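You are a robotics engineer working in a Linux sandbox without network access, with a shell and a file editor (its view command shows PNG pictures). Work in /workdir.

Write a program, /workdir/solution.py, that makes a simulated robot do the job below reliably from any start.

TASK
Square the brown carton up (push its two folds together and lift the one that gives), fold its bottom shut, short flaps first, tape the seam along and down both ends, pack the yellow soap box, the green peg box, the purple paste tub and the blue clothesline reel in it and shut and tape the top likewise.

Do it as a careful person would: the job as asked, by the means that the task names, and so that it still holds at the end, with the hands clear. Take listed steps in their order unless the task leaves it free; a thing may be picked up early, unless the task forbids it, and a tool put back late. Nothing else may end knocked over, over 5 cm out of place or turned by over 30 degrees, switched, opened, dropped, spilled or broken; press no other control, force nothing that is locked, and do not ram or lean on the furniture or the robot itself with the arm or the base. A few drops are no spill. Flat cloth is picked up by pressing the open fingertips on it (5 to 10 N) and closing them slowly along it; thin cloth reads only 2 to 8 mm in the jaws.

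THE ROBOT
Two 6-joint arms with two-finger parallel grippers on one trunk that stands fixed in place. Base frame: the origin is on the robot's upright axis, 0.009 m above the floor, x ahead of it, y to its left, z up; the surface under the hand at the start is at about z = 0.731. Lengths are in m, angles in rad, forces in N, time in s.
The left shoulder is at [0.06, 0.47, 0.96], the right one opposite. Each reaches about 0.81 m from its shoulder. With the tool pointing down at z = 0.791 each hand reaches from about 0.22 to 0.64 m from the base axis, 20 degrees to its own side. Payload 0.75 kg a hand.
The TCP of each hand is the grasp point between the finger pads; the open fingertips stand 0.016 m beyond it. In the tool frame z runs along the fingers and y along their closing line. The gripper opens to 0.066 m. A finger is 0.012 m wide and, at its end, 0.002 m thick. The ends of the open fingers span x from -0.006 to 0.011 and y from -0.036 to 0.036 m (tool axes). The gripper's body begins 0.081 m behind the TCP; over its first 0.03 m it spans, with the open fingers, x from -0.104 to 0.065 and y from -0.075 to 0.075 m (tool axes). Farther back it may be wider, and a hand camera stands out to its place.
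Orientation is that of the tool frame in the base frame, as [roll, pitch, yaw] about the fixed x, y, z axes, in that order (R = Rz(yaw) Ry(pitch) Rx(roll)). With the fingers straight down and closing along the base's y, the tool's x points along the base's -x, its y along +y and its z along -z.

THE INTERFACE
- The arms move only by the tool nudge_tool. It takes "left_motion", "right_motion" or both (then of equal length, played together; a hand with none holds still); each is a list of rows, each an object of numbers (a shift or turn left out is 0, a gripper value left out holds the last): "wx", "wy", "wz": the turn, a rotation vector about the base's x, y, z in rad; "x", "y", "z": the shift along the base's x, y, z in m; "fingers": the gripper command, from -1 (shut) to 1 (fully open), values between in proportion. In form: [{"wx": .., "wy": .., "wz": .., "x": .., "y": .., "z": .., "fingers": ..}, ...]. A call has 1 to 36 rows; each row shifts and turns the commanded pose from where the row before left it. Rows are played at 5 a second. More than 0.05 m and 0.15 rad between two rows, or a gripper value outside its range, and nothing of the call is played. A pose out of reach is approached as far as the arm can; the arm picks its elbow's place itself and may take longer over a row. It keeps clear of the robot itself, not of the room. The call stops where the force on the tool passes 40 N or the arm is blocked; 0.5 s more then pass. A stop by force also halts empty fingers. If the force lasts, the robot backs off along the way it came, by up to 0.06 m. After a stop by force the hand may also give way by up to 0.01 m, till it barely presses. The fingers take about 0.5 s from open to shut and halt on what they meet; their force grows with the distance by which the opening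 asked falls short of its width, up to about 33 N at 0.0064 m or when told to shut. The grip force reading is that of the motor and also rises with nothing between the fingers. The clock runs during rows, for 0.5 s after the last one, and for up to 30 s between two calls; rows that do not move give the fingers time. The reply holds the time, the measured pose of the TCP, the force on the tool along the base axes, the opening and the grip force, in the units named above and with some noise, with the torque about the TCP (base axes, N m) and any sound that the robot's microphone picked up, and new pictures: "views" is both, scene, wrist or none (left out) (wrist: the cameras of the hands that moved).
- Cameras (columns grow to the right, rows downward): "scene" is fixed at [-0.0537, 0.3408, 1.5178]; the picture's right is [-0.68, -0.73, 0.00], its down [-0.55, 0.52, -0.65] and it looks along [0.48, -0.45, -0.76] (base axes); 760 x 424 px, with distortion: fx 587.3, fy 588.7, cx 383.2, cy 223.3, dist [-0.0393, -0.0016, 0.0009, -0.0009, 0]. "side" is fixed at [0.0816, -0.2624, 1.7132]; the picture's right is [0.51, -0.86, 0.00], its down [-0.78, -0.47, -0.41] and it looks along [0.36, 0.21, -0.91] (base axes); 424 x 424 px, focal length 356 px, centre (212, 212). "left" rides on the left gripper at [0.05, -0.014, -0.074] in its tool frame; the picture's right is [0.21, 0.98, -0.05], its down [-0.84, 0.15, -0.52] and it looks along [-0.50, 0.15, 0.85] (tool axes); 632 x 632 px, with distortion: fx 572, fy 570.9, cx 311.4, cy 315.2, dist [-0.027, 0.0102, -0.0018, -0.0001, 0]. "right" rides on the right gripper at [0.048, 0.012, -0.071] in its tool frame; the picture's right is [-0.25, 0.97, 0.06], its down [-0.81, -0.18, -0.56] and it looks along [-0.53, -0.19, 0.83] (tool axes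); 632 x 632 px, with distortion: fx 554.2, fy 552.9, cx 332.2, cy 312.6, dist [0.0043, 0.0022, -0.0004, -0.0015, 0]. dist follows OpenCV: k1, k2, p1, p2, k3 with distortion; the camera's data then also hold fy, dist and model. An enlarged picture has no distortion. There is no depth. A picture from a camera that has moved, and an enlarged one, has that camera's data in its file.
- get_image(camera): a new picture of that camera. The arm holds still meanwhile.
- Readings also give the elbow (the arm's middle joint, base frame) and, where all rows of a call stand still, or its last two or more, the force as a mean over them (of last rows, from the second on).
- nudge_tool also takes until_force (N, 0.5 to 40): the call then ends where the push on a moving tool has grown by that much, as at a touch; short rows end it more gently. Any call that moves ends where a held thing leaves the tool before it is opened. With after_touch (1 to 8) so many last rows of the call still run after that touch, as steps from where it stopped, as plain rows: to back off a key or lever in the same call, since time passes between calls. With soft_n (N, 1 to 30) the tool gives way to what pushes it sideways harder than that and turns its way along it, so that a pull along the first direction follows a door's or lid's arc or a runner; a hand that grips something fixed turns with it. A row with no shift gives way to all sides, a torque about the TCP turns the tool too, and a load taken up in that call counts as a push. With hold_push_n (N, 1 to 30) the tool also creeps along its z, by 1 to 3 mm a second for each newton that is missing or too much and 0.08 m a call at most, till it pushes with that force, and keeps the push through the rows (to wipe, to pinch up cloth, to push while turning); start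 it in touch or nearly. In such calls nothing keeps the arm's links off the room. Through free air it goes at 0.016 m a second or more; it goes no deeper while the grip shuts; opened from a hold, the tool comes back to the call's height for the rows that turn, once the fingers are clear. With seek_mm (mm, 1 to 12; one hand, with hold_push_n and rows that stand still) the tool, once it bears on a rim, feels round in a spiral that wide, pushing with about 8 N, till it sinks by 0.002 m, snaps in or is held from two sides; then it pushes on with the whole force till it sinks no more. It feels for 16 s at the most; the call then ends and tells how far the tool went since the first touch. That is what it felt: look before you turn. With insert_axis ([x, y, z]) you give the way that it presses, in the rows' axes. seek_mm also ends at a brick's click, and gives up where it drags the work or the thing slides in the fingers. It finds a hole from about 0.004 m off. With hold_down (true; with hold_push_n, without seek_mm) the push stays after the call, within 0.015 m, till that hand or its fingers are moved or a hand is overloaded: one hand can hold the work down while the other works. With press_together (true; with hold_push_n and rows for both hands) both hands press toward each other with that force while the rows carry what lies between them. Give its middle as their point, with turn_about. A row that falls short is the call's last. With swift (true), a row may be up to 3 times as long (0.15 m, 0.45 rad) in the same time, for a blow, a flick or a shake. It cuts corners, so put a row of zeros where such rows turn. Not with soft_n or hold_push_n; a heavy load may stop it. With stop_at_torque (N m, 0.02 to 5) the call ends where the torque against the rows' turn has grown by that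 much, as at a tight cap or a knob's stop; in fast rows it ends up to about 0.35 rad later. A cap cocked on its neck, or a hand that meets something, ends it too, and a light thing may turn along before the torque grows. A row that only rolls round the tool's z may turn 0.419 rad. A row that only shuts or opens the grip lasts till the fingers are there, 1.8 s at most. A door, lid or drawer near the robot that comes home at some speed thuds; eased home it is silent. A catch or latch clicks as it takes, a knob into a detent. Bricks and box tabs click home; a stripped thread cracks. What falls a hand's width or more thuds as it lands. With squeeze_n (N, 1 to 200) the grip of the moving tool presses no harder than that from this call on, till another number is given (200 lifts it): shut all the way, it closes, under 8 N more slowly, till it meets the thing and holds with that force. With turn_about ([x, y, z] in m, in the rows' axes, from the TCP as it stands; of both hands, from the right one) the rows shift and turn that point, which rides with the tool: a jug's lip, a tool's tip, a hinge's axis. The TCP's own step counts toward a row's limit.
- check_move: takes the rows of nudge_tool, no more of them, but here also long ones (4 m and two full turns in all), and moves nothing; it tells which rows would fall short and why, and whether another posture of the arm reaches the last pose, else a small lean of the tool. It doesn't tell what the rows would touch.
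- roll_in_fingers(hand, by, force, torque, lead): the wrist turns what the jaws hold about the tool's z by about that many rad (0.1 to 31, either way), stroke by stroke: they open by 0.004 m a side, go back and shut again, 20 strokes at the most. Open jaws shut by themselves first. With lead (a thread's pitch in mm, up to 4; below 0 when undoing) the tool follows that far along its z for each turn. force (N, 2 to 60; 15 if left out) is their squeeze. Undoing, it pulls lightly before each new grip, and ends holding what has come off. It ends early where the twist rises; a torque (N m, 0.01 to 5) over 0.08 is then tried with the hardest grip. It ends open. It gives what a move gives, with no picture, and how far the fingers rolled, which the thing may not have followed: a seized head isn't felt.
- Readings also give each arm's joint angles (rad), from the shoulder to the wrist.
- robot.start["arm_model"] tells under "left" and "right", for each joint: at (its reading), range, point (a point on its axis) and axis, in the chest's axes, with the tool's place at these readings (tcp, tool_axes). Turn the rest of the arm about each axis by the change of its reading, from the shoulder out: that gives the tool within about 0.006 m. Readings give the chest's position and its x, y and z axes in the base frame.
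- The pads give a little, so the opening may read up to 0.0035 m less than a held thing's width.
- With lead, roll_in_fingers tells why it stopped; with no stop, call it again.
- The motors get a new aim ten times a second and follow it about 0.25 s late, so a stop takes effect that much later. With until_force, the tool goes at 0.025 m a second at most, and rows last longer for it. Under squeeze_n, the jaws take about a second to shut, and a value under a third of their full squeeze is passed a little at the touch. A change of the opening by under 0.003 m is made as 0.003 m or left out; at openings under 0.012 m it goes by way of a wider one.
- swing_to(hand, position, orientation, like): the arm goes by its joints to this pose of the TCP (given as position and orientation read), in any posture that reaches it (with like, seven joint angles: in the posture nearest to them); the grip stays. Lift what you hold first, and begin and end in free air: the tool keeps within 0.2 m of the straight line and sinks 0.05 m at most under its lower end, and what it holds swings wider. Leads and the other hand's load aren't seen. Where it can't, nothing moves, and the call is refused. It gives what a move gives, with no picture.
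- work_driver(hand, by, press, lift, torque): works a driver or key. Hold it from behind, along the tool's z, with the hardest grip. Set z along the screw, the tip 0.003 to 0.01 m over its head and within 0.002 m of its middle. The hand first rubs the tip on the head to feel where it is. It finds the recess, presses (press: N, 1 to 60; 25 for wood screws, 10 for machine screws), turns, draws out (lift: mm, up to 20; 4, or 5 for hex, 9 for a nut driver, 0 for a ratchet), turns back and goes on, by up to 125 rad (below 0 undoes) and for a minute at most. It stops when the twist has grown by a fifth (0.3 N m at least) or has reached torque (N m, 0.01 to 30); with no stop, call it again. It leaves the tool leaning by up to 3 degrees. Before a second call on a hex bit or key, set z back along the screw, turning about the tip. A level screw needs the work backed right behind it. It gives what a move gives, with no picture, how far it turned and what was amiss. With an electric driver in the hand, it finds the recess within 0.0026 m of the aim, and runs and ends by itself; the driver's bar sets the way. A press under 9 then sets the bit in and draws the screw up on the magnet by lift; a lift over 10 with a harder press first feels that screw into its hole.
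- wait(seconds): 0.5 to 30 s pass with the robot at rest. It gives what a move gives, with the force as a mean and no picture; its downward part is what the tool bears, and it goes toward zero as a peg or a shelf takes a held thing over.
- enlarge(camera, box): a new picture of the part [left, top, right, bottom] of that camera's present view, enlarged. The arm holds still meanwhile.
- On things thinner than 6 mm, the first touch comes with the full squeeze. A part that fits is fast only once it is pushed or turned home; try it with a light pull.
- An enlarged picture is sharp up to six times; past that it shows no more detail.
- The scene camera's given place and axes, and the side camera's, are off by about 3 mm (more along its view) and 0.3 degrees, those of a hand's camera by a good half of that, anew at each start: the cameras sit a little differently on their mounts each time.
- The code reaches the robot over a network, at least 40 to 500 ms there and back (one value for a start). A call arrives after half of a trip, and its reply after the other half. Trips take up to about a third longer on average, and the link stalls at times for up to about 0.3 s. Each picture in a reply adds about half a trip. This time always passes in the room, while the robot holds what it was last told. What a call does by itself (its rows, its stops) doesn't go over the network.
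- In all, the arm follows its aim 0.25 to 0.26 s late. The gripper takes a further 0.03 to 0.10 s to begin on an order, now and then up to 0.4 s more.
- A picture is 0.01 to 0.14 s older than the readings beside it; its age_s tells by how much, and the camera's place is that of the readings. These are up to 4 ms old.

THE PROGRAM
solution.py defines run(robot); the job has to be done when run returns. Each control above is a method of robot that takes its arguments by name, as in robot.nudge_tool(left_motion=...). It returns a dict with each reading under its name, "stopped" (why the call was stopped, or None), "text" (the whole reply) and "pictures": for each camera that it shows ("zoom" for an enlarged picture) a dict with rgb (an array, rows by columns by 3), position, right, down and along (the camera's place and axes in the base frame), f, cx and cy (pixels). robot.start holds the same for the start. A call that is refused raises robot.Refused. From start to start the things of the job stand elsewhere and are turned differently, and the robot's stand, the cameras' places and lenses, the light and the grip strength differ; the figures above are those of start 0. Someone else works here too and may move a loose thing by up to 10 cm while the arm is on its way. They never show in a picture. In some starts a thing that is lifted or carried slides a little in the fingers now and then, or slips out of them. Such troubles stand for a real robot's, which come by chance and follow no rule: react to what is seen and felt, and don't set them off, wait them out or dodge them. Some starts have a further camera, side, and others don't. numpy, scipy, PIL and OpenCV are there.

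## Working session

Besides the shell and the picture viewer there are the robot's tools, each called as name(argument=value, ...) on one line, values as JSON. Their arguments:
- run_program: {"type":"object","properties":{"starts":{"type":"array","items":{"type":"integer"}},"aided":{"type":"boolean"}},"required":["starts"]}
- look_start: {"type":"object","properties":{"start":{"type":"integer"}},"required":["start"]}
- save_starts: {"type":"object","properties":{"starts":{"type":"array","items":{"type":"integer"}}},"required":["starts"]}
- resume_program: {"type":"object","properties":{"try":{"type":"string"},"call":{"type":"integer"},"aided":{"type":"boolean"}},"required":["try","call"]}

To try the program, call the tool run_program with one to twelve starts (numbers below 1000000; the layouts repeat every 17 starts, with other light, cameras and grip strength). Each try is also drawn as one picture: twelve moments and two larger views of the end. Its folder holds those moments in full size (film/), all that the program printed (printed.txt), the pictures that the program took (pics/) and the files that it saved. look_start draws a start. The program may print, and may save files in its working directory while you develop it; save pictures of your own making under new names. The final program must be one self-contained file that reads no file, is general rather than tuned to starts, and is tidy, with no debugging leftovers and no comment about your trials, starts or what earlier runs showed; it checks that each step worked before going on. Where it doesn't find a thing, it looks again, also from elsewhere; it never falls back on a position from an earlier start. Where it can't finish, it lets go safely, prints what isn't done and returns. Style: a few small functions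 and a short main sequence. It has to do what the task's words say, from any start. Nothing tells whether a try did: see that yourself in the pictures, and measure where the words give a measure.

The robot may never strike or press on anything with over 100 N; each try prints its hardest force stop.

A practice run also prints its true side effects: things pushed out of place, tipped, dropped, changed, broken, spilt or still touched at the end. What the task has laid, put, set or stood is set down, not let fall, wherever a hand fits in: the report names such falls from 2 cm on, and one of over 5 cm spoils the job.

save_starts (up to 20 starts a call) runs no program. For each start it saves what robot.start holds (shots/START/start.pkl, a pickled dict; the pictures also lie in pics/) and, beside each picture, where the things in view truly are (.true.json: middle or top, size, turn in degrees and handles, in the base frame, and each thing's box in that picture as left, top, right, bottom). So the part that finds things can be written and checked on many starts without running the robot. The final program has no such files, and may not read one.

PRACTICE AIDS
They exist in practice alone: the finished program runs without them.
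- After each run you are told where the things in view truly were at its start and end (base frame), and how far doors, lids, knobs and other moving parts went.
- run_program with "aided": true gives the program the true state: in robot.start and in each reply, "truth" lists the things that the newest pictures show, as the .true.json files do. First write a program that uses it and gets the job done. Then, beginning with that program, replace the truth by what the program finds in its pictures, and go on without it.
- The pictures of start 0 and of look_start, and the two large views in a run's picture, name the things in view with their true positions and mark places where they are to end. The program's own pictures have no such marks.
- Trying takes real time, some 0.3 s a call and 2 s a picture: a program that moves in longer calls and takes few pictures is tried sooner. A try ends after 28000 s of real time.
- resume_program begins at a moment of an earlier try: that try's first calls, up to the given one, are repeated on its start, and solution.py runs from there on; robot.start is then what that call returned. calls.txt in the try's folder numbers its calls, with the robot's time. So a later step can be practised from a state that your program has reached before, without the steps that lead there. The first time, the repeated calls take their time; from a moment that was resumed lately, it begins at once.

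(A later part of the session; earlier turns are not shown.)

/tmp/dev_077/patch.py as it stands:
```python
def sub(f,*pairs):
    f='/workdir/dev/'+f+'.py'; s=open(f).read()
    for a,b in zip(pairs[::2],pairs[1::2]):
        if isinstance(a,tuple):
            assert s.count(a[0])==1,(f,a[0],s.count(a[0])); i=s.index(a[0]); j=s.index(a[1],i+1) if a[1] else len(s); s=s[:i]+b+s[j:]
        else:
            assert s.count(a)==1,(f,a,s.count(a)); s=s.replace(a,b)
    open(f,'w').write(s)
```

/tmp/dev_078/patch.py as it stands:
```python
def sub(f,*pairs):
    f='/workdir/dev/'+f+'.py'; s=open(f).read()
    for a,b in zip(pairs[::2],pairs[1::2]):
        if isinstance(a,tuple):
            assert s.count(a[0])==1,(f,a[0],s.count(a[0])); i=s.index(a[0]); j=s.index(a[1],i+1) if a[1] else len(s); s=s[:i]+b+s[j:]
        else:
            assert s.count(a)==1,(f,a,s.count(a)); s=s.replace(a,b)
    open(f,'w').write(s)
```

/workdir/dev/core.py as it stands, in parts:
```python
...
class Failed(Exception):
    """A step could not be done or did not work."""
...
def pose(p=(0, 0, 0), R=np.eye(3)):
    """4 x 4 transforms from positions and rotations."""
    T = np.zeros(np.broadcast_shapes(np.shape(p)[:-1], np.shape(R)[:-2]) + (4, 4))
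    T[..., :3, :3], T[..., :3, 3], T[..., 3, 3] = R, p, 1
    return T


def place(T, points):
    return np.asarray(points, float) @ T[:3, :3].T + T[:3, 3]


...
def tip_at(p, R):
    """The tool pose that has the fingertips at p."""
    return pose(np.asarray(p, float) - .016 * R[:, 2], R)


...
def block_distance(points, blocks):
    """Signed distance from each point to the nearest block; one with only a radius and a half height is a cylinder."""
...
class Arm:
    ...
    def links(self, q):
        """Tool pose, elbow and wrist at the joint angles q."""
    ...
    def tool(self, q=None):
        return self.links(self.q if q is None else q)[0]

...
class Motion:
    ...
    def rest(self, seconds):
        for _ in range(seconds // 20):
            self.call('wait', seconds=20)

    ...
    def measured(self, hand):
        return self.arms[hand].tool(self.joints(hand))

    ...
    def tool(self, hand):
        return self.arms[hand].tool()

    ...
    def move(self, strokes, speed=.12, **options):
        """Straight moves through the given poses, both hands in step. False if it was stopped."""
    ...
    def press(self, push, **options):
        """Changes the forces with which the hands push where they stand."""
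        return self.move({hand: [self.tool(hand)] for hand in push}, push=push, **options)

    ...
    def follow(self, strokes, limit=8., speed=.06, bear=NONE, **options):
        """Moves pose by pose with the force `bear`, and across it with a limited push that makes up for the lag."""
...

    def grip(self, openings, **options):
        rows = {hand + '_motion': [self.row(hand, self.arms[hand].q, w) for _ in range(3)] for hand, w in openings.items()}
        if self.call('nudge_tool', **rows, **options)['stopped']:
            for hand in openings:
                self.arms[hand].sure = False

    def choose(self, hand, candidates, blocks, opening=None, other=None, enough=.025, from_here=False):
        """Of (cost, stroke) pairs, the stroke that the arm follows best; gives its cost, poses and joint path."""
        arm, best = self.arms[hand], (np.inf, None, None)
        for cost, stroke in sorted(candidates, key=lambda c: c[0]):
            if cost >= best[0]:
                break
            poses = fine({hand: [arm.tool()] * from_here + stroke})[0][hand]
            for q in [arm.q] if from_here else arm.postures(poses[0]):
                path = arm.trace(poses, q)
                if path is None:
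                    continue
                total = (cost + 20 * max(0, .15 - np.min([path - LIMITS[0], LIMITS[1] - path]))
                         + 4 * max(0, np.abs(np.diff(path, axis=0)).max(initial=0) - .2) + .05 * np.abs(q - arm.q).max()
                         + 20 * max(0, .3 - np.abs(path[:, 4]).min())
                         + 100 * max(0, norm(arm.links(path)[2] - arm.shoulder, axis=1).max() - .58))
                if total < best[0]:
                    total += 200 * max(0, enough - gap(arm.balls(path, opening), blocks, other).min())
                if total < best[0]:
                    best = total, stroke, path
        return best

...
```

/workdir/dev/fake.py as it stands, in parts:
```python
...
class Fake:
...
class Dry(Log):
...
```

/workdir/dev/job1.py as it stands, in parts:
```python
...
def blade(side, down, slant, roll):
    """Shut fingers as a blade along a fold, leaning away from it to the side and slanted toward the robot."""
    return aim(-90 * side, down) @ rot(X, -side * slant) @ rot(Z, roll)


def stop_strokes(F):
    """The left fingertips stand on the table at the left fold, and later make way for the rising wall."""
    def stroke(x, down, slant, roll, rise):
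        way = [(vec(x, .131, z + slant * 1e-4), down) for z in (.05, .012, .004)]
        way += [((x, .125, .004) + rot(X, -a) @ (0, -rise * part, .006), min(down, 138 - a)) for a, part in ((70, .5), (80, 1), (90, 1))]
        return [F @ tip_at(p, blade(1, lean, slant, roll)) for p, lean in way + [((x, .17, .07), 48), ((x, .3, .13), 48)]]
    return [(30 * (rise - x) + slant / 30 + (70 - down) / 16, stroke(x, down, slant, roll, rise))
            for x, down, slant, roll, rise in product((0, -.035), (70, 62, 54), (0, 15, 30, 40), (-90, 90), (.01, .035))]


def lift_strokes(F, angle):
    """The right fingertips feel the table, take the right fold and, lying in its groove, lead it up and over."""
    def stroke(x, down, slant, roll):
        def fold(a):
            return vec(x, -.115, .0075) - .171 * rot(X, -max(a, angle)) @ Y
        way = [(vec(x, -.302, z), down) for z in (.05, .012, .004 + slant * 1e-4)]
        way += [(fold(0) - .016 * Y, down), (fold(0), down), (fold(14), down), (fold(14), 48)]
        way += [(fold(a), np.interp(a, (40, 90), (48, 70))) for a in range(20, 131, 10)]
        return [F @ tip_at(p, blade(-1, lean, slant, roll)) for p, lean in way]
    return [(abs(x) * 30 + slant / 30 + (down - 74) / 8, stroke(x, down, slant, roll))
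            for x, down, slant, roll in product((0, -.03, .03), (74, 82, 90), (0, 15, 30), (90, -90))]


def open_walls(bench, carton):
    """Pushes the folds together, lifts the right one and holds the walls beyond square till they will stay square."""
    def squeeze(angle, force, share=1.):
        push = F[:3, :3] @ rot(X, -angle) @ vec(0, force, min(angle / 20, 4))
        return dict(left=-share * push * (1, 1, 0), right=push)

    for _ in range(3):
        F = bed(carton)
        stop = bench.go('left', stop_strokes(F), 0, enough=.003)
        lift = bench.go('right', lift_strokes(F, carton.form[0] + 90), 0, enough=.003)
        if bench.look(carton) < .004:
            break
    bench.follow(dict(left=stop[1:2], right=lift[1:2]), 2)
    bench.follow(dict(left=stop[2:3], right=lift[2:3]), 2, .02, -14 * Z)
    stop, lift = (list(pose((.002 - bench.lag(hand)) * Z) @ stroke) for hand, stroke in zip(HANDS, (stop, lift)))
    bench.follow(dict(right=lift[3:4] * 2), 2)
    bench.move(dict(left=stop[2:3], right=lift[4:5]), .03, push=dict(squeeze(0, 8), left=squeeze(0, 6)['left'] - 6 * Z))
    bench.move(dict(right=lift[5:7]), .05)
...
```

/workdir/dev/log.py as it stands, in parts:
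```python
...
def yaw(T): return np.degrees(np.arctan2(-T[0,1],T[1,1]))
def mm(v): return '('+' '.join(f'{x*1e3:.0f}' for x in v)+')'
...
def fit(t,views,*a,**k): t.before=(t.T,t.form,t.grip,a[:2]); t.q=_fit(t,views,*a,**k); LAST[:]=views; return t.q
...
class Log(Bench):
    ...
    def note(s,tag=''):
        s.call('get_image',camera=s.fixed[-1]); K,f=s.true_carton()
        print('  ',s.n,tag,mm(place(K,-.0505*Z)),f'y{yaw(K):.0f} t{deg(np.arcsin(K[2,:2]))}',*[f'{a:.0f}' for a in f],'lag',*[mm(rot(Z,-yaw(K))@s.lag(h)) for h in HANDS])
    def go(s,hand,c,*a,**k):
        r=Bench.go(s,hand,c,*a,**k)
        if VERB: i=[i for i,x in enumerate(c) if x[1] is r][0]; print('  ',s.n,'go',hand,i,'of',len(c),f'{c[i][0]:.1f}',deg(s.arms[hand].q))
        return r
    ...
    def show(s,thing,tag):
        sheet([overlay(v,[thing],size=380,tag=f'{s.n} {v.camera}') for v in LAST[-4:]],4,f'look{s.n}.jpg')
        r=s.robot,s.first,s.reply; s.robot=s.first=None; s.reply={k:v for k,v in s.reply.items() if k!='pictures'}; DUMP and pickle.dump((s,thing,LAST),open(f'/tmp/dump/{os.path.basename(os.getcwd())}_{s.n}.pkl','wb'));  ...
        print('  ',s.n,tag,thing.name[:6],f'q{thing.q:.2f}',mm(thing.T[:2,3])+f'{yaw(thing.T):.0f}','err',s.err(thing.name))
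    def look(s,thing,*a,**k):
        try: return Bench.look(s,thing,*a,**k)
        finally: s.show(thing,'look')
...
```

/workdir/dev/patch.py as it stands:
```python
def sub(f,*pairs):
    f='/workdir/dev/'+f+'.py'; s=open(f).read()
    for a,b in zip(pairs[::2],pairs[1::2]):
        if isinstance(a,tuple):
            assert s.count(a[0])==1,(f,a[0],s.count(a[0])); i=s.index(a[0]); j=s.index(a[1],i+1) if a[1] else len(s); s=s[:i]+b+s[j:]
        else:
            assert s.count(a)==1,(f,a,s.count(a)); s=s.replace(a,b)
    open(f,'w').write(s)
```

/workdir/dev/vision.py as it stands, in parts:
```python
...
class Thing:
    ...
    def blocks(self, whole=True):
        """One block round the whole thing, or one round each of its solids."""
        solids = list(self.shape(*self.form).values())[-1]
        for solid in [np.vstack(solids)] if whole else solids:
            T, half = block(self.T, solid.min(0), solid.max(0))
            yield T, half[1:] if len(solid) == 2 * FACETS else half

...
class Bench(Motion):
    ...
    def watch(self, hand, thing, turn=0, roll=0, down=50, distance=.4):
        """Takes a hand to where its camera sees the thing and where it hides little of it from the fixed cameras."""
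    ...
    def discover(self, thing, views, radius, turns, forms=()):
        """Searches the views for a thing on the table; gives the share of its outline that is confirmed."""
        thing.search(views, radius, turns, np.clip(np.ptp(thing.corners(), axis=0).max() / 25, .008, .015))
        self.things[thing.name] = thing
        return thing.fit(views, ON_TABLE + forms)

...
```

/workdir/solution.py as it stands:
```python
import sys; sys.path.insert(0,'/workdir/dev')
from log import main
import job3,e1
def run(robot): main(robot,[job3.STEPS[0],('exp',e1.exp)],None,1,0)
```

```bash
cd /workdir; for s in 17 20 21 22 23 24 25 26; do echo -n "$s: "; grep -E " square " runs/088_start$s/log.txt | awk '{printf "%s %s | ", $1, $(NF-4)}'; echo; done
```

```text
17: 79 -88/-88 | 109 -88/-88 | 139 -89/-88 | !! does | 173 -89/-88 | 204 -0/-1 | 
20: 81 -87/-88 | 111 -88/-88 | 141 5/4 | 
21: 84 -88/-88 | 119 -88/-88 | 154 -88/-88 | !! does | 193 -88/-88 | 231 -88/-88 | 268 4/4 | 
22: 89 -88/-88 | 120 -88/-88 | 152 3/3 | 
23: 81 -88/-88 | 111 -88/-88 | 141 4/4 | 
24: 88 4/3 | 
25: 84 -88/-88 | 115 1/1 | 
26: 83 -86/-88 | 113 -87/-88 | 144 -87/-88 | !! does | 179 -88/-88 | 215 -90/-88 | 254 -87/-88 | !! does | 296 -87/-88 | 335 -85/-88 | 369 -87/-88 | !! does | 
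```

```bash
cd /workdir/dev && cat fake.py t6.py
```

```text
"""kinematic stand-in for the robot, and a Bench that knows the truth"""
from log import *
class Fake:
    class Refused(Exception): pass
    def __init__(s,n):
        s.n=n; s.start=pickle.load(open(f'/workdir/shots/{n}/start.pkl','rb')); s.a={h:Arm(h) for h in HANDS}
        for h,a in s.a.items(): q=np.delete(s.start[h+'_joint angles'],2)*a.signs; a.q=q-a.droop(q); a.sent=a.tool()
        s.r=dict(s.start,text='',stopped=None)
GUNS={1:(302,101,55),2:(347,110,-28),3:(318,108,42),6:(327,143,-30),8:(315,132,0),9:(350,165,-55),10:(350,170,0),14:(320,88,20),15:(333,128,45),16:(325,132,-3)}
class Dry(Log):
    def __init__(s,robot):
        Log.__init__(s,robot); n=robot.n%17; T=pickle.load(open('/workdir/dev/layouts.pkl','rb'))[n]; c=T['brown carton']; s.table=zt=c['foot_top_z'][0]
        F=pose((*c['centre'][:2],zt),rot(Z,c['yaw']+90)); at=lambda t,z,turn=0: pose((*t['centre'][:2],z),rot(Z,t['yaw']+turn))
        add=lambda *a: s.things.update({a[0]:Thing(*a)})
        add('carton',carton_shape,F@pose((-.0505,-.085,.007),rot(Y,-90)),(-88,0,0,0,0,0))
        t=T.get('goods board',dict(centre=(.53,.18),yaw=85,size=(.19,.28))); add('board',board_shape,at(t,zt,90),t['size'][1::-1])
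        t=T.get('carton leaflet'); add('leaflet',leaflet_shape,at(t,zt,(t['yaw']+180)%180-90-t['yaw'])@pose(-.0965*X) if t else F@pose((.21,-.08,0)))
        t=T.get('red tape gun')
        if t: add('gun',gun_shape,pose(t['handles'][0],rot(Z,t['yaw'])))
        else: u,v,a=GUNS[n]; add('gun',gun_shape,pose((.05+(263-v)/333,(155-u)/333,zt+.029),rot(Z,a))@pose((-.125,-.025,0)))
        for k,(shape,size) in GOODS.items():
            t=T.get(NAMES[k]) or dict(centre=place(s.things['board'].T,(-.1,.05,0)),yaw=0,size=size); add(k,shape,at(t,zt+.012),t['size'][-len(size):])
        s.walls=[block(F,(-1,-1.2,-1),(1,min(-.74,place(inv(F),s.things['gun'].corners())[:,1].min()-.15),2))]
        s.edge=cv2.convexHull(np.float32(np.vstack([t.corners() for t in s.things.values()]+[place(F,[(0,-.8,0),(.5,-.8,0),(.5,.3,0),(-.13,.3,0)])])[:,:2]))
    def joints(s,h): return Log.joints(s,h) if s.arms[h].q is None else s.arms[h].q
    def width(s,h): return s.arms[h].opening or (.022 if s.tool(h)[1,3]<-.35 else .052)
    def call(s,name,**k): s.heard='rip'; return s.robot.r
    def views(s,t,*a):
        for h in s.things.values():
            if h.hand: h.T=s.measured(h.hand)@inv(h.grip)
        return []
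    def look(s,*a,**k): return 0
    def find(s,*a,**k): pass
    def note(s,*a): pass
    def inside(s,*a): pass
    def roller(s,*a): pass
    def show(s,*a): pass
Thing.fit=lambda *a,**k: 1
import job2; job2.check_tape=lambda b: b.watch('right',b.things['carton'])
Thing.search=lambda *a,**k: 1
Thing.fit=lambda t,*a,**k: (len(a)>3 and a[3](NONE)) or 1-(abs(t.form[0])/999 if len(t.form) else 0)
from fake import *
from job3 import *
import sys,traceback,time
for n in map(int,sys.argv[1:]):
    b=Dry(Fake(n)); t=time.time(); print(n,end='')
    try:
        for _,f in STEPS[1:]: f(b)
    except Failed as e: print('FAILED',e,[f'{f.name}:{f.lineno}' for f in traceback.extract_tb(e.__traceback__)[1:]])
    print('   ',round(time.time()-t),'s')
```

```bash
cd /workdir/dev && cp -r /workdir/dev /tmp/dev_090 && cat > t20.py <<'E'
from fake import *
from job3 import *
for n in range(17):
    b=Dry(Fake(n)); F=bed(b.things['carton']); B=list(b.things['board'].blocks()); G=list(b.things['gun'].blocks(False))
    print(n,mm(F[:2,3]),round(yaw(F)),'board gap',mm(block_distance(place(F,[(x,.12,.005) for x in(-.12,-.08,-.035,0,.035,.08)]),B)),'gun',mm(block_distance(place(F,[(x,-.29,.01) for x in(-.12,-.03,0,.03,.12)]),G)))
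E
python3 t20.py
```

```text
0 (299 -134) 2 board gap (187 147 103 69 38 24) gun (165 98 82 71 31)
1 (456 -69) -4 board gap (109 94 92 90 89 87) gun (184 101 76 53 0)
2 (428 -156) 2 board gap (85 80 87 92 96 103) gun (56 80 94 84 89)
3 (410 -124) -2 board gap (131 110 100 99 97 94) gun (194 110 84 59 17)
4 (425 -99) 41 board gap (169 135 101 83 77 77) gun (124 118 104 94 99)
5 (429 -85) -2 board gap (125 96 77 78 82 88) gun (94 97 77 62 59)
6 (413 4) -4 board gap (155 120 85 67 59 49) gun (161 184 177 175 191)
7 (445 -163) 11 board gap (158 125 94 81 74 64) gun (123 73 67 68 62)
8 (357 -50) 7 board gap (116 92 78 71 63 53) gun (141 106 97 93 117)
9 (383 -171) -16 board gap (29 34 41 46 50 57) gun (43 38 57 74 72)
10 (373 -131) 2 board gap (32 22 27 31 34 39) gun (119 111 119 131 160)
11 (413 -245) -13 board gap (17 19 22 24 25 28) gun (117 62 65 76 69)
12 (311 -283) 2 board gap (110 97 94 92 90 88) gun (64 23 29 44 70)
13 (332 -87) 8 board gap (95 55 12 9 12 15) gun (48 25 52 79 129)
14 (424 -91) 14 board gap (158 119 77 47 32 37) gun (165 106 93 86 102)
15 (375 -163) -3 board gap (27 36 56 70 85 104) gun (178 96 71 49 9)
16 (337 -134) 10 board gap (161 136 119 109 99 87) gun (74 67 52 45 73)
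```

```bash
cd /workdir/dev && cat > p.py <<'E'
from patch import sub
sub('core','''    def grip(self, openings, **options):''','''    def settle(self, hand):
        """Creeps against the joints' friction till the fingertips truly are as high as they should be."""
        height = place(self.tool(hand), .016 * Z)[2]
        for _ in range(16):
            error = height - place(self.measured(hand), .016 * Z)[2]
            print(f'{error * 1e3:.1f}', end=' ')  # dev
            if abs(error) < .0005:
                return
            self.move({hand: [pose(np.copysign(max(.6 * abs(error), .0008), error) * Z) @ self.tool(hand)]})

    def grip(self, openings, **options):''',
'''                         + 100 * max(0, norm(arm.links(path)[2] - arm.shoulder, axis=1).max() - .58))''',
'''                         + np.interp(norm(arm.links(path)[2] - arm.shoulder, axis=1).max(), (.58, .592, .602), (0, 1.2, 5)))''')
sub('job1',('def stop_strokes',None),'''def stop_strokes(F):
    """The left fingertips push the left fold along the table, and later make way for the rising wall."""
    def stroke(x, down, slant, roll, rise):
        way = [(vec(x, y, z + slant * 1e-4), down) for y, z in ((.131, .05), (.131, .018), (.131, .004), (.104, .004), (.114, .006))]
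        way += [((x, .108, .006) + rot(X, -a) @ (0, -rise * part, .006), min(down, 138 - a)) for a, part in ((70, .5), (80, 1), (90, 1))]
        return [F @ tip_at(p, blade(1, lean, slant, roll)) for p, lean in way + [((x, .155, .07), 48), ((x, .29, .13), 48)]]
    return [(30 * (rise - x) + slant / 30 + (70 - down) / 16, stroke(x, down, slant, roll, rise))
            for x, down, slant, roll, rise in product((0, -.035), (70, 62, 54), (0, 15, 30, 40), (-90, 90), (.01, .035))]


def lift_strokes(F, angle):
    """The right fingertips feel the table, take the right fold and, lying in its groove, lead it up and over."""
    def stroke(x, down, slant, roll):
        def fold(a):
            return vec(x, -.132, .0095 if a else .0063 + (down - 60) * 1.2e-4) - .171 * rot(X, -max(a, angle)) @ Y
        way = [(vec(x, -.303, z), down) for z in (.05, .012, .004 + slant * 1e-4)]
        way += [(fold(0), down), (fold(14), down), (fold(14), 48)]
        way += [(fold(a), np.interp(a, (40, 90), (48, 70))) for a in range(20, 131, 10)]
        return [F @ tip_at(p, blade(-1, lean, slant, roll)) for p, lean in way]
    return [(abs(x) * 30 + slant / 30 + (down - 60) / 14, stroke(x, down, slant, roll))
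            for x, down, slant, roll in product((0, -.03, .03), (60, 67, 74, 82), (0, 15, 30), (90, -90))]


def open_walls(bench, carton, higher):
    """Pushes the folds together, lifts the right one and holds the walls beyond square till they will stay square.

    If the fingertips have got beneath the fold, so that the carton rises unopened, it is laid back and this gives True.
    """
    def squeeze(angle, force, share=1.):
        push = F[:3, :3] @ rot(X, -angle) @ vec(0, force, min(angle / 20, 4))
        return dict(left=-share * push * (1, 1, 0) - 5 * Z * (angle == 0), right=push)

    def apart():
        return (bench.lag('right') - bench.lag('left')) @ F[:3, 1]

    for _ in range(3):
        F = bed(carton)
        stop = bench.go('left', stop_strokes(F), 0, ('carton', 'board'), .003)
        lift = bench.go('right', lift_strokes(F, carton.form[0] + 90), 0, enough=.003)
        if bench.look(carton) < .004:
            break
    bench.follow(dict(left=stop[1:2], right=lift[1:2]), 2)
    bench.follow(dict(left=stop[2:3], right=lift[2:3]), 2, .02, -12 * Z)
    stop = list(pose(-np.clip(bench.lag('left'), -.004, .004) * Z) @ stop)
    lift = list(pose((higher - bench.lag('right')) * Z) @ lift)
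    print('felt', 1e3 * bench.lag('left')[2:], 1e3 * bench.lag('right')[2:], end=' ')  # dev
    bench.move(dict(right=lift[3:4]), push=dict(right=NONE))
    bench.settle('right')
    bench.follow(dict(left=stop[3:4] * 2), 10, .03, -5 * Z)
    bench.note('pushed')  # dev
    bench.move(dict(left=stop[4:5], right=[bench.tool('right')]), .03, push=squeeze(0, 8))
    bench.note('8N')  # dev
    bench.move(dict(right=lift[4:6]), .05)
    bench.press(squeeze(0, 16))
    bench.note('16N')  # dev
    flat = apart()
    bench.move(dict(left=stop[4:5], right=lift[6:9]), .05, push=squeeze(40, 14))
    bench.note(f'40 {(apart() - flat) * 1e3:.0f}')  # dev
    if apart() > flat + .013:
        bench.move(dict(left=stop[4:5], right=lift[7:4:-1]), .05, push=squeeze(0, 2))
        bench.move(dict(left=stop[1:2], right=[pose(.012 * F[:3, 1]) @ lift[3]]), .03, push=dict(left=NONE, right=NONE))
        bench.move(dict(left=stop[:1], right=lift[1::-1]))
        return True
    bench.move(dict(left=stop[4:5], right=lift[9:11]), .05, push=squeeze(60, 16, .5))
    bench.move(dict(left=stop[5:8], right=lift[11:14]), .05, push=squeeze(90, 16, 0))
    bench.move(dict(left=stop[8:]))
    bench.note('90')  # dev
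    bench.move(dict(right=lift[14:]), .05, push=dict(right=-8 * Z))
    bench.rest(60)
    bench.move(dict(right=lift[16:13:-1]), .05, push=dict(right=-5 * Z))
    bench.move(dict(right=[pose(.04 * Z) @ lift[13]]), .02, push=dict(right=NONE))
    return False


def see_lying(bench, carton):
    """Sees where the lying carton is and how far it is open."""
    def open_by(angle):
        carton.form = np.r_[angle - 90, carton.form[1:]]
        carton.T = F @ inv(bed(carton)) @ carton.T

    def fitted(angle):
        open_by(angle)
        spread = (.02, .02, .01, 0, 0, .1, 8 * (angle > 2))
        return bench.discover(carton, views, .12, (-8, 0, 8)) and carton.fit(views, spread), carton.T, carton.form

    F = bed(carton)
    open_by(90)
    bench.watch('left', carton, -35, down=35)
    views = bench.views(carton, False)
    _, carton.T, carton.form = max(map(fitted, (10, 35, 60, 90)), key=lambda seen: seen[0])
    if carton.form[0] < -83:
        fitted(2)
    bench.show(carton, 'square')  # dev


def square_up(bench):
    carton, higher = bench.things['carton'], 0
    higher = FIRST  # dev
    for _ in range(5):
        beneath = open_walls(bench, carton, higher)
        see_lying(bench, carton)
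        if abs(carton.form[0]) < 12:
            return
        higher += .0015 if beneath else -.0015 * (carton.form[0] < -83)
        if FIRST and _ == 0: higher = 0  # dev
    raise Failed('the carton does not stay square')
FIRST = 0  # dev
''')
E
python3 p.py && ./stub 2 1 1 && sed -i 's/^import job3/import job3,job1; job1.FIRST=-.004/' ../solution.py && cat ../solution.py && rm -f /tmp/dump/09* && du -sh /tmp/dump
```

```text
import sys; sys.path.insert(0,'/workdir/dev')
from log import main
import job3,job1; job1.FIRST=-.004
def run(robot): main(robot,job3.STEPS,2,1,1)
7.0G	/tmp/dump
```

run_program(starts=[26,28,29,30], aided=true)

```text
start 26: the program ran to its end; ended at 339 s after 122 calls; force stops 0; side effects: none; picture: runs/091_start26/film.png
truly, at the start (base frame, m): brown carton middle [0.383, -0.17, 0.741], turned -106.0 degrees; yellow soap box middle [0.514, 0.089, 0.767], turned 104.0 degrees; brown carton inside top [0.34, -0.158, 0.828], turned -106.0 degrees; green peg box middle [0.41, 0.095, 0.769], turned 127.0 degrees; purple paste tub middle [0.335, 0.171, 0.769], turned 105.0 degrees; blue clothesline reel middle [0.337, 0.067, 0.77], turned 125.0 degrees; goods board middle [0.414, 0.088, 0.745], turned 82.0 degrees; brown carton left bottom flap middle [0.306, -0.112, 0.748], turned to 0.0 degrees (shut 90.0, open 0.0); brown carton front bottom flap middle [0.293, -0.145, 0.741], turned to 0.0 degrees (shut 90.0, open 0.0); brown carton left wall middle [0.392, -0.137, 0.748], turned to 2.0 degrees (shut 90.0, open 0.0); brown carton back bottom flap middle [0.246, -0.308, 0.751], turned to 0.0 degrees (shut 90.0, open 0.0); brown carton back wall middle [0.337, -0.334, 0.751], turned to 178.0 degrees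 (shut 90.0, open 0.0); brown carton left top flap middle [0.479, -0.161, 0.748], turned to 0.0 degrees (shut 90.0, open 0.0); brown carton front top flap middle [0.473, -0.196, 0.741], turned to 0.0 degrees (shut 90.0, open 0.0); brown carton back top flap middle [0.427, -0.359, 0.751], turned to 0.0 degrees (shut 90.0, open 0.0); carton leaflet middle [0.665, -0.288, 0.872], turned -97.0 degrees
truly, at the end (base frame, m): brown carton middle [0.387, -0.161, 0.741], turned -101.0 degrees; yellow soap box middle [0.514, 0.088, 0.767], turned 104.0 degrees; green peg box middle [0.41, 0.095, 0.769], turned 127.0 degrees; purple paste tub middle [0.335, 0.171, 0.769], turned 105.0 degrees; blue clothesline reel middle [0.337, 0.067, 0.77], turned 125.0 degrees; brown carton back wall middle [0.389, -0.149, 0.914], turned to 86.1 degrees (shut 90.0, open 0.0); brown carton right wall middle [0.365, -0.275, 0.828], turned to 93.9 degrees (shut 90.0, open 0.0); brown carton back top flap middle [0.481, -0.167, 0.914], turned to 0.1 degrees (shut 90.0, open 0.0); brown carton right top flap middle [0.453, -0.292, 0.828], turned to -0.1 degrees (shut 90.0, open 0.0); brown carton back bottom flap middle [0.297, -0.131, 0.914], turned to 0.3 degrees (shut 90.0, open 0.0); brown carton right bottom flap middle [0.277, -0.257, 0.827], turned to 0.6 degrees (shut 90.0, open 0.0); brown carton left wall middle [0.411, -0.036, 0.827], turned to 93.9 degrees (shut 90.0, open 0.0); brown carton left bottom flap middle [0.323, -0.019, 0.828], turned to 1.3 degrees (shut 90.0, open 0.0); brown carton left top flap middle [0.5, -0.053, 0.827], turned to 0.0 degrees (shut 90.0, open 0.0); goods board middle [0.414, 0.088, 0.745], turned 82.0 degrees; brown carton front top flap middle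 [0.479, -0.179, 0.741], turned to 0.5 degrees (shut 90.0, open 0.0)
truly, parts that move: brown carton left bottom flap turns from 90 (shut) to 0 (open) degrees: 0 at the start, -2.1 to 1.6 on the way, 1.3 at the end; brown carton front bottom flap turns from 90 (shut) to 0 (open) degrees: 0 at the start, 0 to 0.9 on the way, 0.7 at the end; brown carton left wall turns from 90 (shut) to 0 (open) degrees: 2 at the start, 2 to 135 on the way, 93.9 at the end; brown carton back bottom flap turns from 90 (shut) to 0 (open) degrees: 0 at the start, 0 to 0.3 on the way, 0.3 at the end; brown carton back wall turns from 90 (shut) to 0 (open) degrees: 178 at the start, 45 to 178 on the way, 86.1 at the end; brown carton left top flap turns from 90 (shut) to 0 (open) degrees: 0 at the start, 0 to 0 on the way, 0 at the end; brown carton front top flap turns from 90 (shut) to 0 (open) degrees: 0 at the start, 0 to 0.6 on the way, 0.5 at the end; brown carton back top flap turns from 90 (shut) to 0 (open) degrees: 0 at the start, 0 to 0.1 on the way, 0.1 at the end

start 28: the program ran to its end; ended at 636 s after 227 calls; force stops 1, the hardest at 40 N; side effects: none; picture: runs/091_start28/film.png
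truly, at the start (base frame, m): brown carton middle [0.413, -0.245, 0.739], turned -103.0 degrees; yellow soap box middle [0.559, -0.01, 0.767], turned -66.0 degrees; brown carton inside top [0.369, -0.235, 0.826], turned -103.0 degrees; green peg box middle [0.476, -0.008, 0.769], turned 117.0 degrees; purple paste tub middle [0.393, -0.045, 0.769], turned 87.0 degrees; blue clothesline reel middle [0.398, 0.056, 0.767], turned 97.0 degrees; brown carton back wall middle [0.375, -0.411, 0.749], turned to 178.0 degrees (shut 90.0, open 0.0); brown carton back top flap middle [0.467, -0.431, 0.749], turned to 0.0 degrees (shut 90.0, open 0.0); brown carton back bottom flap middle [0.284, -0.39, 0.749], turned to 0.0 degrees (shut 90.0, open 0.0); brown carton front top flap middle [0.504, -0.265, 0.739], turned to 0.0 degrees (shut 90.0, open 0.0); brown carton left wall middle [0.42, -0.211, 0.746], turned to 2.0 degrees (shut 90.0, open 0.0); brown carton left top flap middle [0.508, -0.23, 0.746], turned to 0.0 degrees (shut 90.0, open 0.0); brown carton front bottom flap middle [0.321, -0.224, 0.739], turned to 0.0 degrees (shut 90.0, open 0.0); brown carton left bottom flap middle [0.333, -0.191, 0.746], turned to 0.0 degrees (shut 90.0, open 0.0); goods board middle [0.476, -0.012, 0.744], turned 80.0 degrees; red tape gun middle [0.442, -0.666, 0.766], turned -35.0 degrees
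truly, at the end (base frame, m): brown carton middle [0.42, -0.239, 0.739], turned -103.0 degrees; yellow soap box middle [0.559, -0.01, 0.767], turned -66.0 degrees; brown carton inside top [0.377, -0.229, 0.826], turned -103.0 degrees; green peg box middle [0.477, -0.008, 0.769], turned 117.0 degrees; purple paste tub middle [0.379, -0.058, 0.773], turned -124.0 degrees; blue clothesline reel middle [0.398, 0.056, 0.767], turned 97.0 degrees; brown carton back wall middle [0.381, -0.402, 0.769], turned to 171.2 degrees (shut 90.0, open 0.0); brown carton back top flap middle [0.473, -0.424, 0.769], turned to -0.0 degrees (shut 90.0, open 0.0); brown carton back bottom flap middle [0.29, -0.381, 0.769], turned to 0.0 degrees (shut 90.0, open 0.0); brown carton right bottom flap middle [0.286, -0.417, 0.752], turned to 0.0 degrees (shut 90.0, open 0.0); brown carton left wall middle [0.428, -0.204, 0.756], turned to 8.8 degrees (shut 90.0, open 0.0); brown carton front top flap middle [0.511, -0.261, 0.739], turned to 0.4 degrees (shut 90.0, open 0.0); brown carton front bottom flap middle [0.329, -0.217, 0.739], turned to 0.0 degrees (shut 90.0, open 0.0); brown carton left top flap middle [0.516, -0.224, 0.756], turned to 0.0 degrees (shut 90.0, open 0.0); brown carton left bottom flap middle [0.341, -0.183, 0.755], turned to 0.4 degrees (shut 90.0, open 0.0); red tape gun middle [0.443, -0.666, 0.766], turned -34.0 degrees
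truly, parts that move: brown carton back wall turns from 90 (shut) to 0 (open) degrees: 178 at the start, 138.6 to 178 on the way, 171.2 at the end; brown carton back top flap turns from 90 (shut) to 0 (open) degrees: 0 at the start, 0 to 0 on the way, -0 at the end; brown carton back bottom flap turns from 90 (shut) to 0 (open) degrees: 0 at the start, 0 to 0 on the way, 0 at the end; brown carton front top flap turns from 90 (shut) to 0 (open) degrees: 0 at the start, 0 to 0.5 on the way, 0.4 at the end; brown carton left wall turns from 90 (shut) to 0 (open) degrees: 2 at the start, 2 to 41.4 on the way, 8.8 at the end; brown carton left top flap turns from 90 (shut) to 0 (open) degrees: 0 at the start, 0 to 0 on the way, 0 at the end; brown carton front bottom flap turns from 90 (shut) to 0 (open) degrees: 0 at the start, 0 to 0 on the way, 0 at the end; brown carton left bottom flap turns from 90 (shut) to 0 (open) degrees: 0 at the start, 0 to 0.6 on the way, 0.4 at the end
!! 225 the carton does not stay square ['square_up:158']
FAILED 227 squaring the carton up

start 29: the program ran to its end; ended at 199 s after 87 calls; force stops 0; side effects: none; picture: runs/091_start29/film.png
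truly, at the start (base frame, m): brown carton middle [0.311, -0.283, 0.737], turned -88.0 degrees; yellow soap box middle [0.288, 0.004, 0.764], turned 83.0 degrees; brown carton inside top [0.267, -0.285, 0.824], turned -88.0 degrees; green peg box middle [0.378, 0.013, 0.765], turned -18.0 degrees; purple paste tub middle [0.483, 0.053, 0.765], turned 143.0 degrees; blue clothesline reel middle [0.474, -0.037, 0.766], turned 122.0 degrees; brown carton back top flap middle [0.412, -0.449, 0.747], turned to 0.0 degrees (shut 90.0, open 0.0); carton leaflet middle [0.598, -0.42, 0.868], turned -89.0 degrees; brown carton back wall middle [0.318, -0.453, 0.747], turned to 178.0 degrees (shut 90.0, open 0.0); brown carton front top flap middle [0.405, -0.279, 0.737], turned to 0.0 degrees (shut 90.0, open 0.0); goods board middle [0.382, 0.019, 0.742], turned -91.0 degrees; brown carton left top flap middle [0.4, -0.245, 0.744], turned to 0.0 degrees (shut 90.0, open 0.0); brown carton left wall middle [0.31, -0.248, 0.744], turned to 2.0 degrees (shut 90.0, open 0.0); brown carton back bottom flap middle [0.225, -0.457, 0.747], turned to 0.0 degrees (shut 90.0, open 0.0); brown carton front bottom flap middle [0.218, -0.287, 0.737], turned to 0.0 degrees (shut 90.0, open 0.0); brown carton left bottom flap middle [0.22, -0.252, 0.744], turned to 0.0 degrees (shut 90.0, open 0.0)
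truly, at the end (base frame, m): brown carton middle [0.315, -0.309, 0.737], turned -88.0 degrees; yellow soap box middle [0.287, 0.006, 0.764], turned 84.0 degrees; brown carton inside top [0.27, -0.311, 0.824], turned -88.0 degrees; green peg box middle [0.378, 0.013, 0.765], turned -18.0 degrees; purple paste tub middle [0.483, 0.053, 0.765], turned 143.0 degrees; blue clothesline reel middle [0.474, -0.037, 0.766], turned 122.0 degrees; brown carton back wall middle [0.314, -0.3, 0.911], turned to 86.9 degrees (shut 90.0, open 0.0); brown carton right wall middle [0.319, -0.427, 0.824], turned to 93.1 degrees (shut 90.0, open 0.0); brown carton back top flap middle [0.408, -0.297, 0.911], turned to 0.0 degrees (shut 90.0, open 0.0); brown carton right top flap middle [0.409, -0.423, 0.824], turned to -0.0 degrees (shut 90.0, open 0.0); brown carton back bottom flap middle [0.221, -0.303, 0.91], turned to 0.8 degrees (shut 90.0, open 0.0); brown carton right bottom flap middle [0.229, -0.43, 0.824], turned to -0.7 degrees (shut 90.0, open 0.0); brown carton left wall middle [0.31, -0.183, 0.824], turned to 93.1 degrees (shut 90.0, open 0.0); brown carton left bottom flap middle [0.22, -0.187, 0.824], turned to 1.0 degrees (shut 90.0, open 0.0); brown carton front top flap middle [0.408, -0.306, 0.738], turned to 0.7 degrees (shut 90.0, open 0.0); brown carton left top flap middle [0.4, -0.18, 0.824], turned to -0.0 degrees (shut 90.0, open 0.0)
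truly, parts that move: brown carton back top flap turns from 90 (shut) to 0 (open) degrees: 0 at the start, 0 to 0 on the way, 0 at the end; brown carton back wall turns from 90 (shut) to 0 (open) degrees: 178 at the start, 45.2 to 178 on the way, 86.9 at the end; brown carton front top flap turns from 90 (shut) to 0 (open) degrees: 0 at the start, 0 to 0.7 on the way, 0.7 at the end; brown carton left top flap turns from 90 (shut) to 0 (open) degrees: 0 at the start, 0 to 0 on the way, -0 at the end; brown carton left wall turns from 90 (shut) to 0 (open) degrees: 2 at the start, 2 to 134.8 on the way, 93.1 at the end; brown carton back bottom flap turns from 90 (shut) to 0 (open) degrees: 0 at the start, 0 to 1.4 on the way, 0.8 at the end; brown carton front bottom flap turns from 90 (shut) to 0 (open) degrees: 0 at the start, 0 to 0 on the way, -0 at the end; brown carton left bottom flap turns from 90 (shut) to 0 (open) degrees: 0 at the start, 0 to 3.8 on the way, 1 at the end

start 30: the program ran to its end; ended at 635 s after 256 calls; force stops 8, the hardest at 48 N; side effects: none; picture: runs/091_start30/film.png
truly, at the start (base frame, m): brown carton middle [0.332, -0.087, 0.745], turned -82.0 degrees; yellow soap box middle [0.321, 0.119, 0.772], turned -57.0 degrees; brown carton inside top [0.287, -0.093, 0.831], turned -82.0 degrees; green peg box middle [0.42, 0.136, 0.774], turned 101.0 degrees; purple paste tub middle [0.482, 0.2, 0.775], turned 125.0 degrees; blue clothesline reel middle [0.491, 0.125, 0.774], turned 16.0 degrees; brown carton left wall middle [0.327, -0.052, 0.751], turned to 2.0 degrees (shut 90.0, open 0.0); brown carton left bottom flap middle [0.238, -0.065, 0.751], turned to 0.0 degrees (shut 90.0,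 open 0.0); brown carton front bottom flap middle [0.239, -0.1, 0.745], turned to 0.0 degrees (shut 90.0, open 0.0); brown carton left top flap middle [0.416, -0.039, 0.751], turned to 0.0 degrees (shut 90.0, open 0.0); brown carton front top flap middle [0.424, -0.073, 0.745], turned to 0.0 degrees (shut 90.0, open 0.0); brown carton back wall middle [0.356, -0.255, 0.754], turned to 178.0 degrees (shut 90.0, open 0.0); brown carton back bottom flap middle [0.263, -0.268, 0.754], turned to 0.0 degrees (shut 90.0, open 0.0); brown carton back top flap middle [0.449, -0.241, 0.754], turned to 0.0 degrees (shut 90.0, open 0.0); goods board middle [0.413, 0.154, 0.749], turned -78.0 degrees; carton leaflet middle [0.672, -0.161, 0.875], turned -84.0 degrees
truly, at the end (base frame, m): brown carton middle [0.33, -0.041, 0.745], turned -83.0 degrees; yellow soap box middle [0.323, 0.152, 0.772], turned -61.0 degrees; brown carton inside top [0.286, -0.046, 0.831], turned -83.0 degrees; green peg box middle [0.42, 0.16, 0.774], turned 95.0 degrees; purple paste tub middle [0.488, 0.218, 0.775], turned 119.0 degrees; blue clothesline reel middle [0.489, 0.142, 0.774], turned 10.0 degrees; brown carton right wall middle [0.356, -0.244, 0.748], turned to 2.0 degrees (shut 90.0, open 0.0); brown carton back wall middle [0.351, -0.209, 0.754], turned to 178.0 degrees (shut 90.0, open 0.0); red tape gun middle [0.411, -0.512, 0.772], turned -51.0 degrees; brown carton back top flap middle [0.445, -0.198, 0.754], turned to 0.4 degrees (shut 90.0, open 0.0); brown carton back bottom flap middle [0.258, -0.221, 0.754], turned to 0.4 degrees (shut 90.0, open 0.0); goods board middle [0.415, 0.18, 0.749], turned -84.0 degrees; brown carton left top flap middle [0.415, 0.005, 0.751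], turned to 0.3 degrees (shut 90.0, open 0.0); brown carton left wall middle [0.326, -0.006, 0.751], turned to 2.0 degrees (shut 90.0, open 0.0); brown carton front top flap middle [0.423, -0.029, 0.745], turned to 0.0 degrees (shut 90.0, open 0.0); brown carton front bottom flap middle [0.237, -0.052, 0.745], turned to 0.0 degrees (shut 90.0, open 0.0)
truly, parts that move: brown carton left wall turns from 90 (shut) to 0 (open) degrees: 2 at the start, 2 to 13.1 on the way, 2 at the end; brown carton left bottom flap turns from 90 (shut) to 0 (open) degrees: 0 at the start, 0 to 0.4 on the way, 0.3 at the end; brown carton front bottom flap turns from 90 (shut) to 0 (open) degrees: 0 at the start, 0 to 0.1 on the way, 0 at the end; brown carton left top flap turns from 90 (shut) to 0 (open) degrees: 0 at the start, 0 to 0.4 on the way, 0.3 at the end; brown carton front top flap turns from 90 (shut) to 0 (open) degrees: 0 at the start, 0 to 0.3 on the way, 0 at the end; brown carton back wall turns from 90 (shut) to 0 (open) degrees: 178 at the start, 166.9 to 178 on the way, 178 at the end; brown carton back bottom flap turns from 90 (shut) to 0 (open) degrees: 0 at the start, 0 to 0.4 on the way, 0.4 at the end; brown carton back top flap turns from 90 (shut) to 0 (open) degrees: 0 at the start, 0 to 0.5 on the way, 0.4 at the end
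!! 254 the carton does not stay square ['square_up:158']
FAILED 256 squaring the carton up
```

```bash
cd /workdir && rm -f /tmp/dump/08[0-7]*; for s in 26 29 28 30; do echo "--$s"; dev/l 091_start$s 48 $( [ $s = 30 ] && echo 125 || echo 135) | grep -v -E "^car|==|8N| carton q"; done
```

```text
--26
54 go left 5 of 96 1.6 (-53 50 64 -9 42 -34)
56 go right 6 of 72 0.5 (-18 7 146 41 36 -38)
felt [2.3] [1.197] 1.5 0.5    65 pushed (358 -261 745) y-16 t(89 1) -88 nan 0 nan 0 lag (-7 -10 0) (3 -3 1)
70 16N (354 -258 765) y-15 t(86 -3) -85 nan -2 nan -6 lag (0 0 1) (4 -2 2)
72 40 -18 (348 -251 811) y-11 t(89 1) -37 0 -1 1 1 lag (11 13 -1) (4 -7 1)
76 90 (380 -160 833) y-15 t(87 -3) -17 0 1 nan 1 lag (2 -2 1) (11 4 17)
84 go left 2 of 34 0.5 (-33 21 65 -21 85 78)
90 go left 1 of 96 1.1 (-47 52 60 -19 58 -28)
91 go right 6 of 72 0.5 (-9 11 138 40 38 -32)
felt [-9.003] [1.138] 0.5    99 pushed (385 -184 820) y-10 t(90 0) -26 0 1 nan 1 lag (0 -4 5) (-1 0 -1)
104 16N (378 -181 822) y-8 t(90 0) -21 nan 1 1 1 lag (13 9 9) (3 -10 -4)
106 40 -2 (379 -181 825) y-9 t(89 1) -19 nan 1 1 1 lag (11 10 3) (3 -10 -4)
110 90 (390 -144 828) y-11 t(90 0) 4 0 1 nan 1 lag (1 -1 0) (4 -7 3)
118 go left 0 of 38 0.2 (-36 23 72 -20 76 75)
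--29
52 go left 80 of 96 2.4 (-67 51 66 -24 30 -52)
54 go right 66 of 72 2.5 (-26 16 125 10 44 -36)
felt [0.617] [2.936] 3.7 0.4    64 pushed (316 -382 742) y3 t(89 0) -88 nan 0 0 0 lag (-2 -3 2) (4 2 1)
69 16N (312 -374 760) y4 t(88 -1) -81 nan 0 0 0 lag (5 2 5) (1 -4 0)
71 40 2 (314 -357 792) y3 t(89 0) -51 nan 2 0 -1 lag (1 1 3) (3 -3 4)
75 90 (312 -289 825) y3 t(90 0) 0 1 2 nan -1 lag (-1 0 -2) (5 -5 0)
83 go left 7 of 25 0.6 (-61 26 66 -14 69 46)
--28
54 go left 84 of 96 2.9 (-55 54 62 -29 31 -26)
56 go right 2 of 72 0.5 (-38 14 141 59 40 -72)
felt [-16.344] [1.493] 2.2 2.0 0.4    67 pushed (394 -328 744) y-13 t(90 0) -88 0 0 0 0 lag (-5 -3 -8) (5 1 2)
72 16N (394 -325 744) y-13 t(89 0) -88 0 0 0 0 lag (35 38 -10) (6 -21 -2)
74 40 5 (394 -325 744) y-13 t(90 0) -88 0 0 0 0 lag (32 36 -11) (13 -18 6)
78 90 (394 -325 743) y-13 t(90 0) -88 0 nan 0 0 lag (-2 -1 0) (14 0 20)
86 go left 16 of 25 1.4 (-67 22 73 0 63 10)
92 go left 68 of 96 2.4 (-56 56 55 -14 40 -39)
93 go right 0 of 72 0.0 (-33 18 130 38 50 -50)
felt [-12.322] [0.635] 0.6 0.5    103 pushed (397 -333 745) y-13 t(90 0) -88 0 0 0 nan lag (-3 -7 1) (0 2 0)
108 16N (396 -331 763) y-12 t(84 -6) -88 0 0 0 nan lag (8 5 4) (1 -2 0)
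110 40 19 (401 -312 798) y-13 t(90 0) -49 0 0 0 nan lag (1 -2 3) (1 10 4)
115 go left 16 of 25 1.4 (-67 22 73 0 63 10)
120 go left 84 of 96 2.9 (-55 55 59 -28 33 -27)
121 go right 6 of 72 0.5 (-31 15 130 31 46 -42)
felt [-9.034] [3.224] 1.1 0.2    131 pushed (398 -334 747) y-13 t(89 -1) -86 0 0 0 nan lag (-10 -8 -7) (4 -2 0)
--30
56 go left 8 of 96 1.3 (-70 30 108 -121 -30 47)
58 go right 6 of 72 0.5 (0 17 126 33 45 -34)
[62] stopped in row 5 (left hand): the force on the tool passed its limit at 46 N (the readings are from after the stop)
felt [0.] [0.] 2.4 0.8 0.1 [67] stopped in row 1 (left hand): the force on the tool passed its limit at 40 N (the readings are from after the stop)
68 pushed (347 -183 750) y8 t(89 0) -88 0 0 0 0 lag (0 0 0) (2 0 2)
73 16N (339 -164 765) y8 t(87 -3) -85 0 0 0 0 lag (14 19 -8) (7 -17 4)
75 40 22 (338 -157 796) y8 t(77 -13) -88 0 0 0 0 lag (15 18 -11) (6 6 13)
83 go left 0 of 45 0.0 (-37 11 89 -17 78 80)
90 go left 8 of 96 1.3 (-69 28 110 -119 -28 47)
92 go right 6 of 72 0.5 (1 15 130 35 43 -32)
95 go left 8 of 96 1.3 (-70 28 111 -119 -29 46)
96 go right 6 of 72 0.5 (2 15 129 34 44 -32)
[100] stopped in row 5 (left hand): the force on the tool passed its limit at 40 N (the readings are from after the stop)
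felt [0.] [0.] 1.3 0.6 0.3 [104] stopped in row 5 (left hand): the force on the tool passed its limit at 40 N (the readings are from after the stop)
105 pushed (342 -178 750) y7 t(89 0) -88 0 0 0 0 lag (0 0 0) (2 0 1)
110 16N (342 -178 750) y7 t(90 0) -88 0 0 0 0 lag (17 18 -7) (11 -22 2)
112 40 4 (342 -178 750) y7 t(90 0) -88 0 0 0 0 lag (15 18 -7) (15 -18 9)
116 90 (342 -178 750) y7 t(90 0) -88 0 0 0 0 lag (-2 -3 5) (17 -2 25)
```

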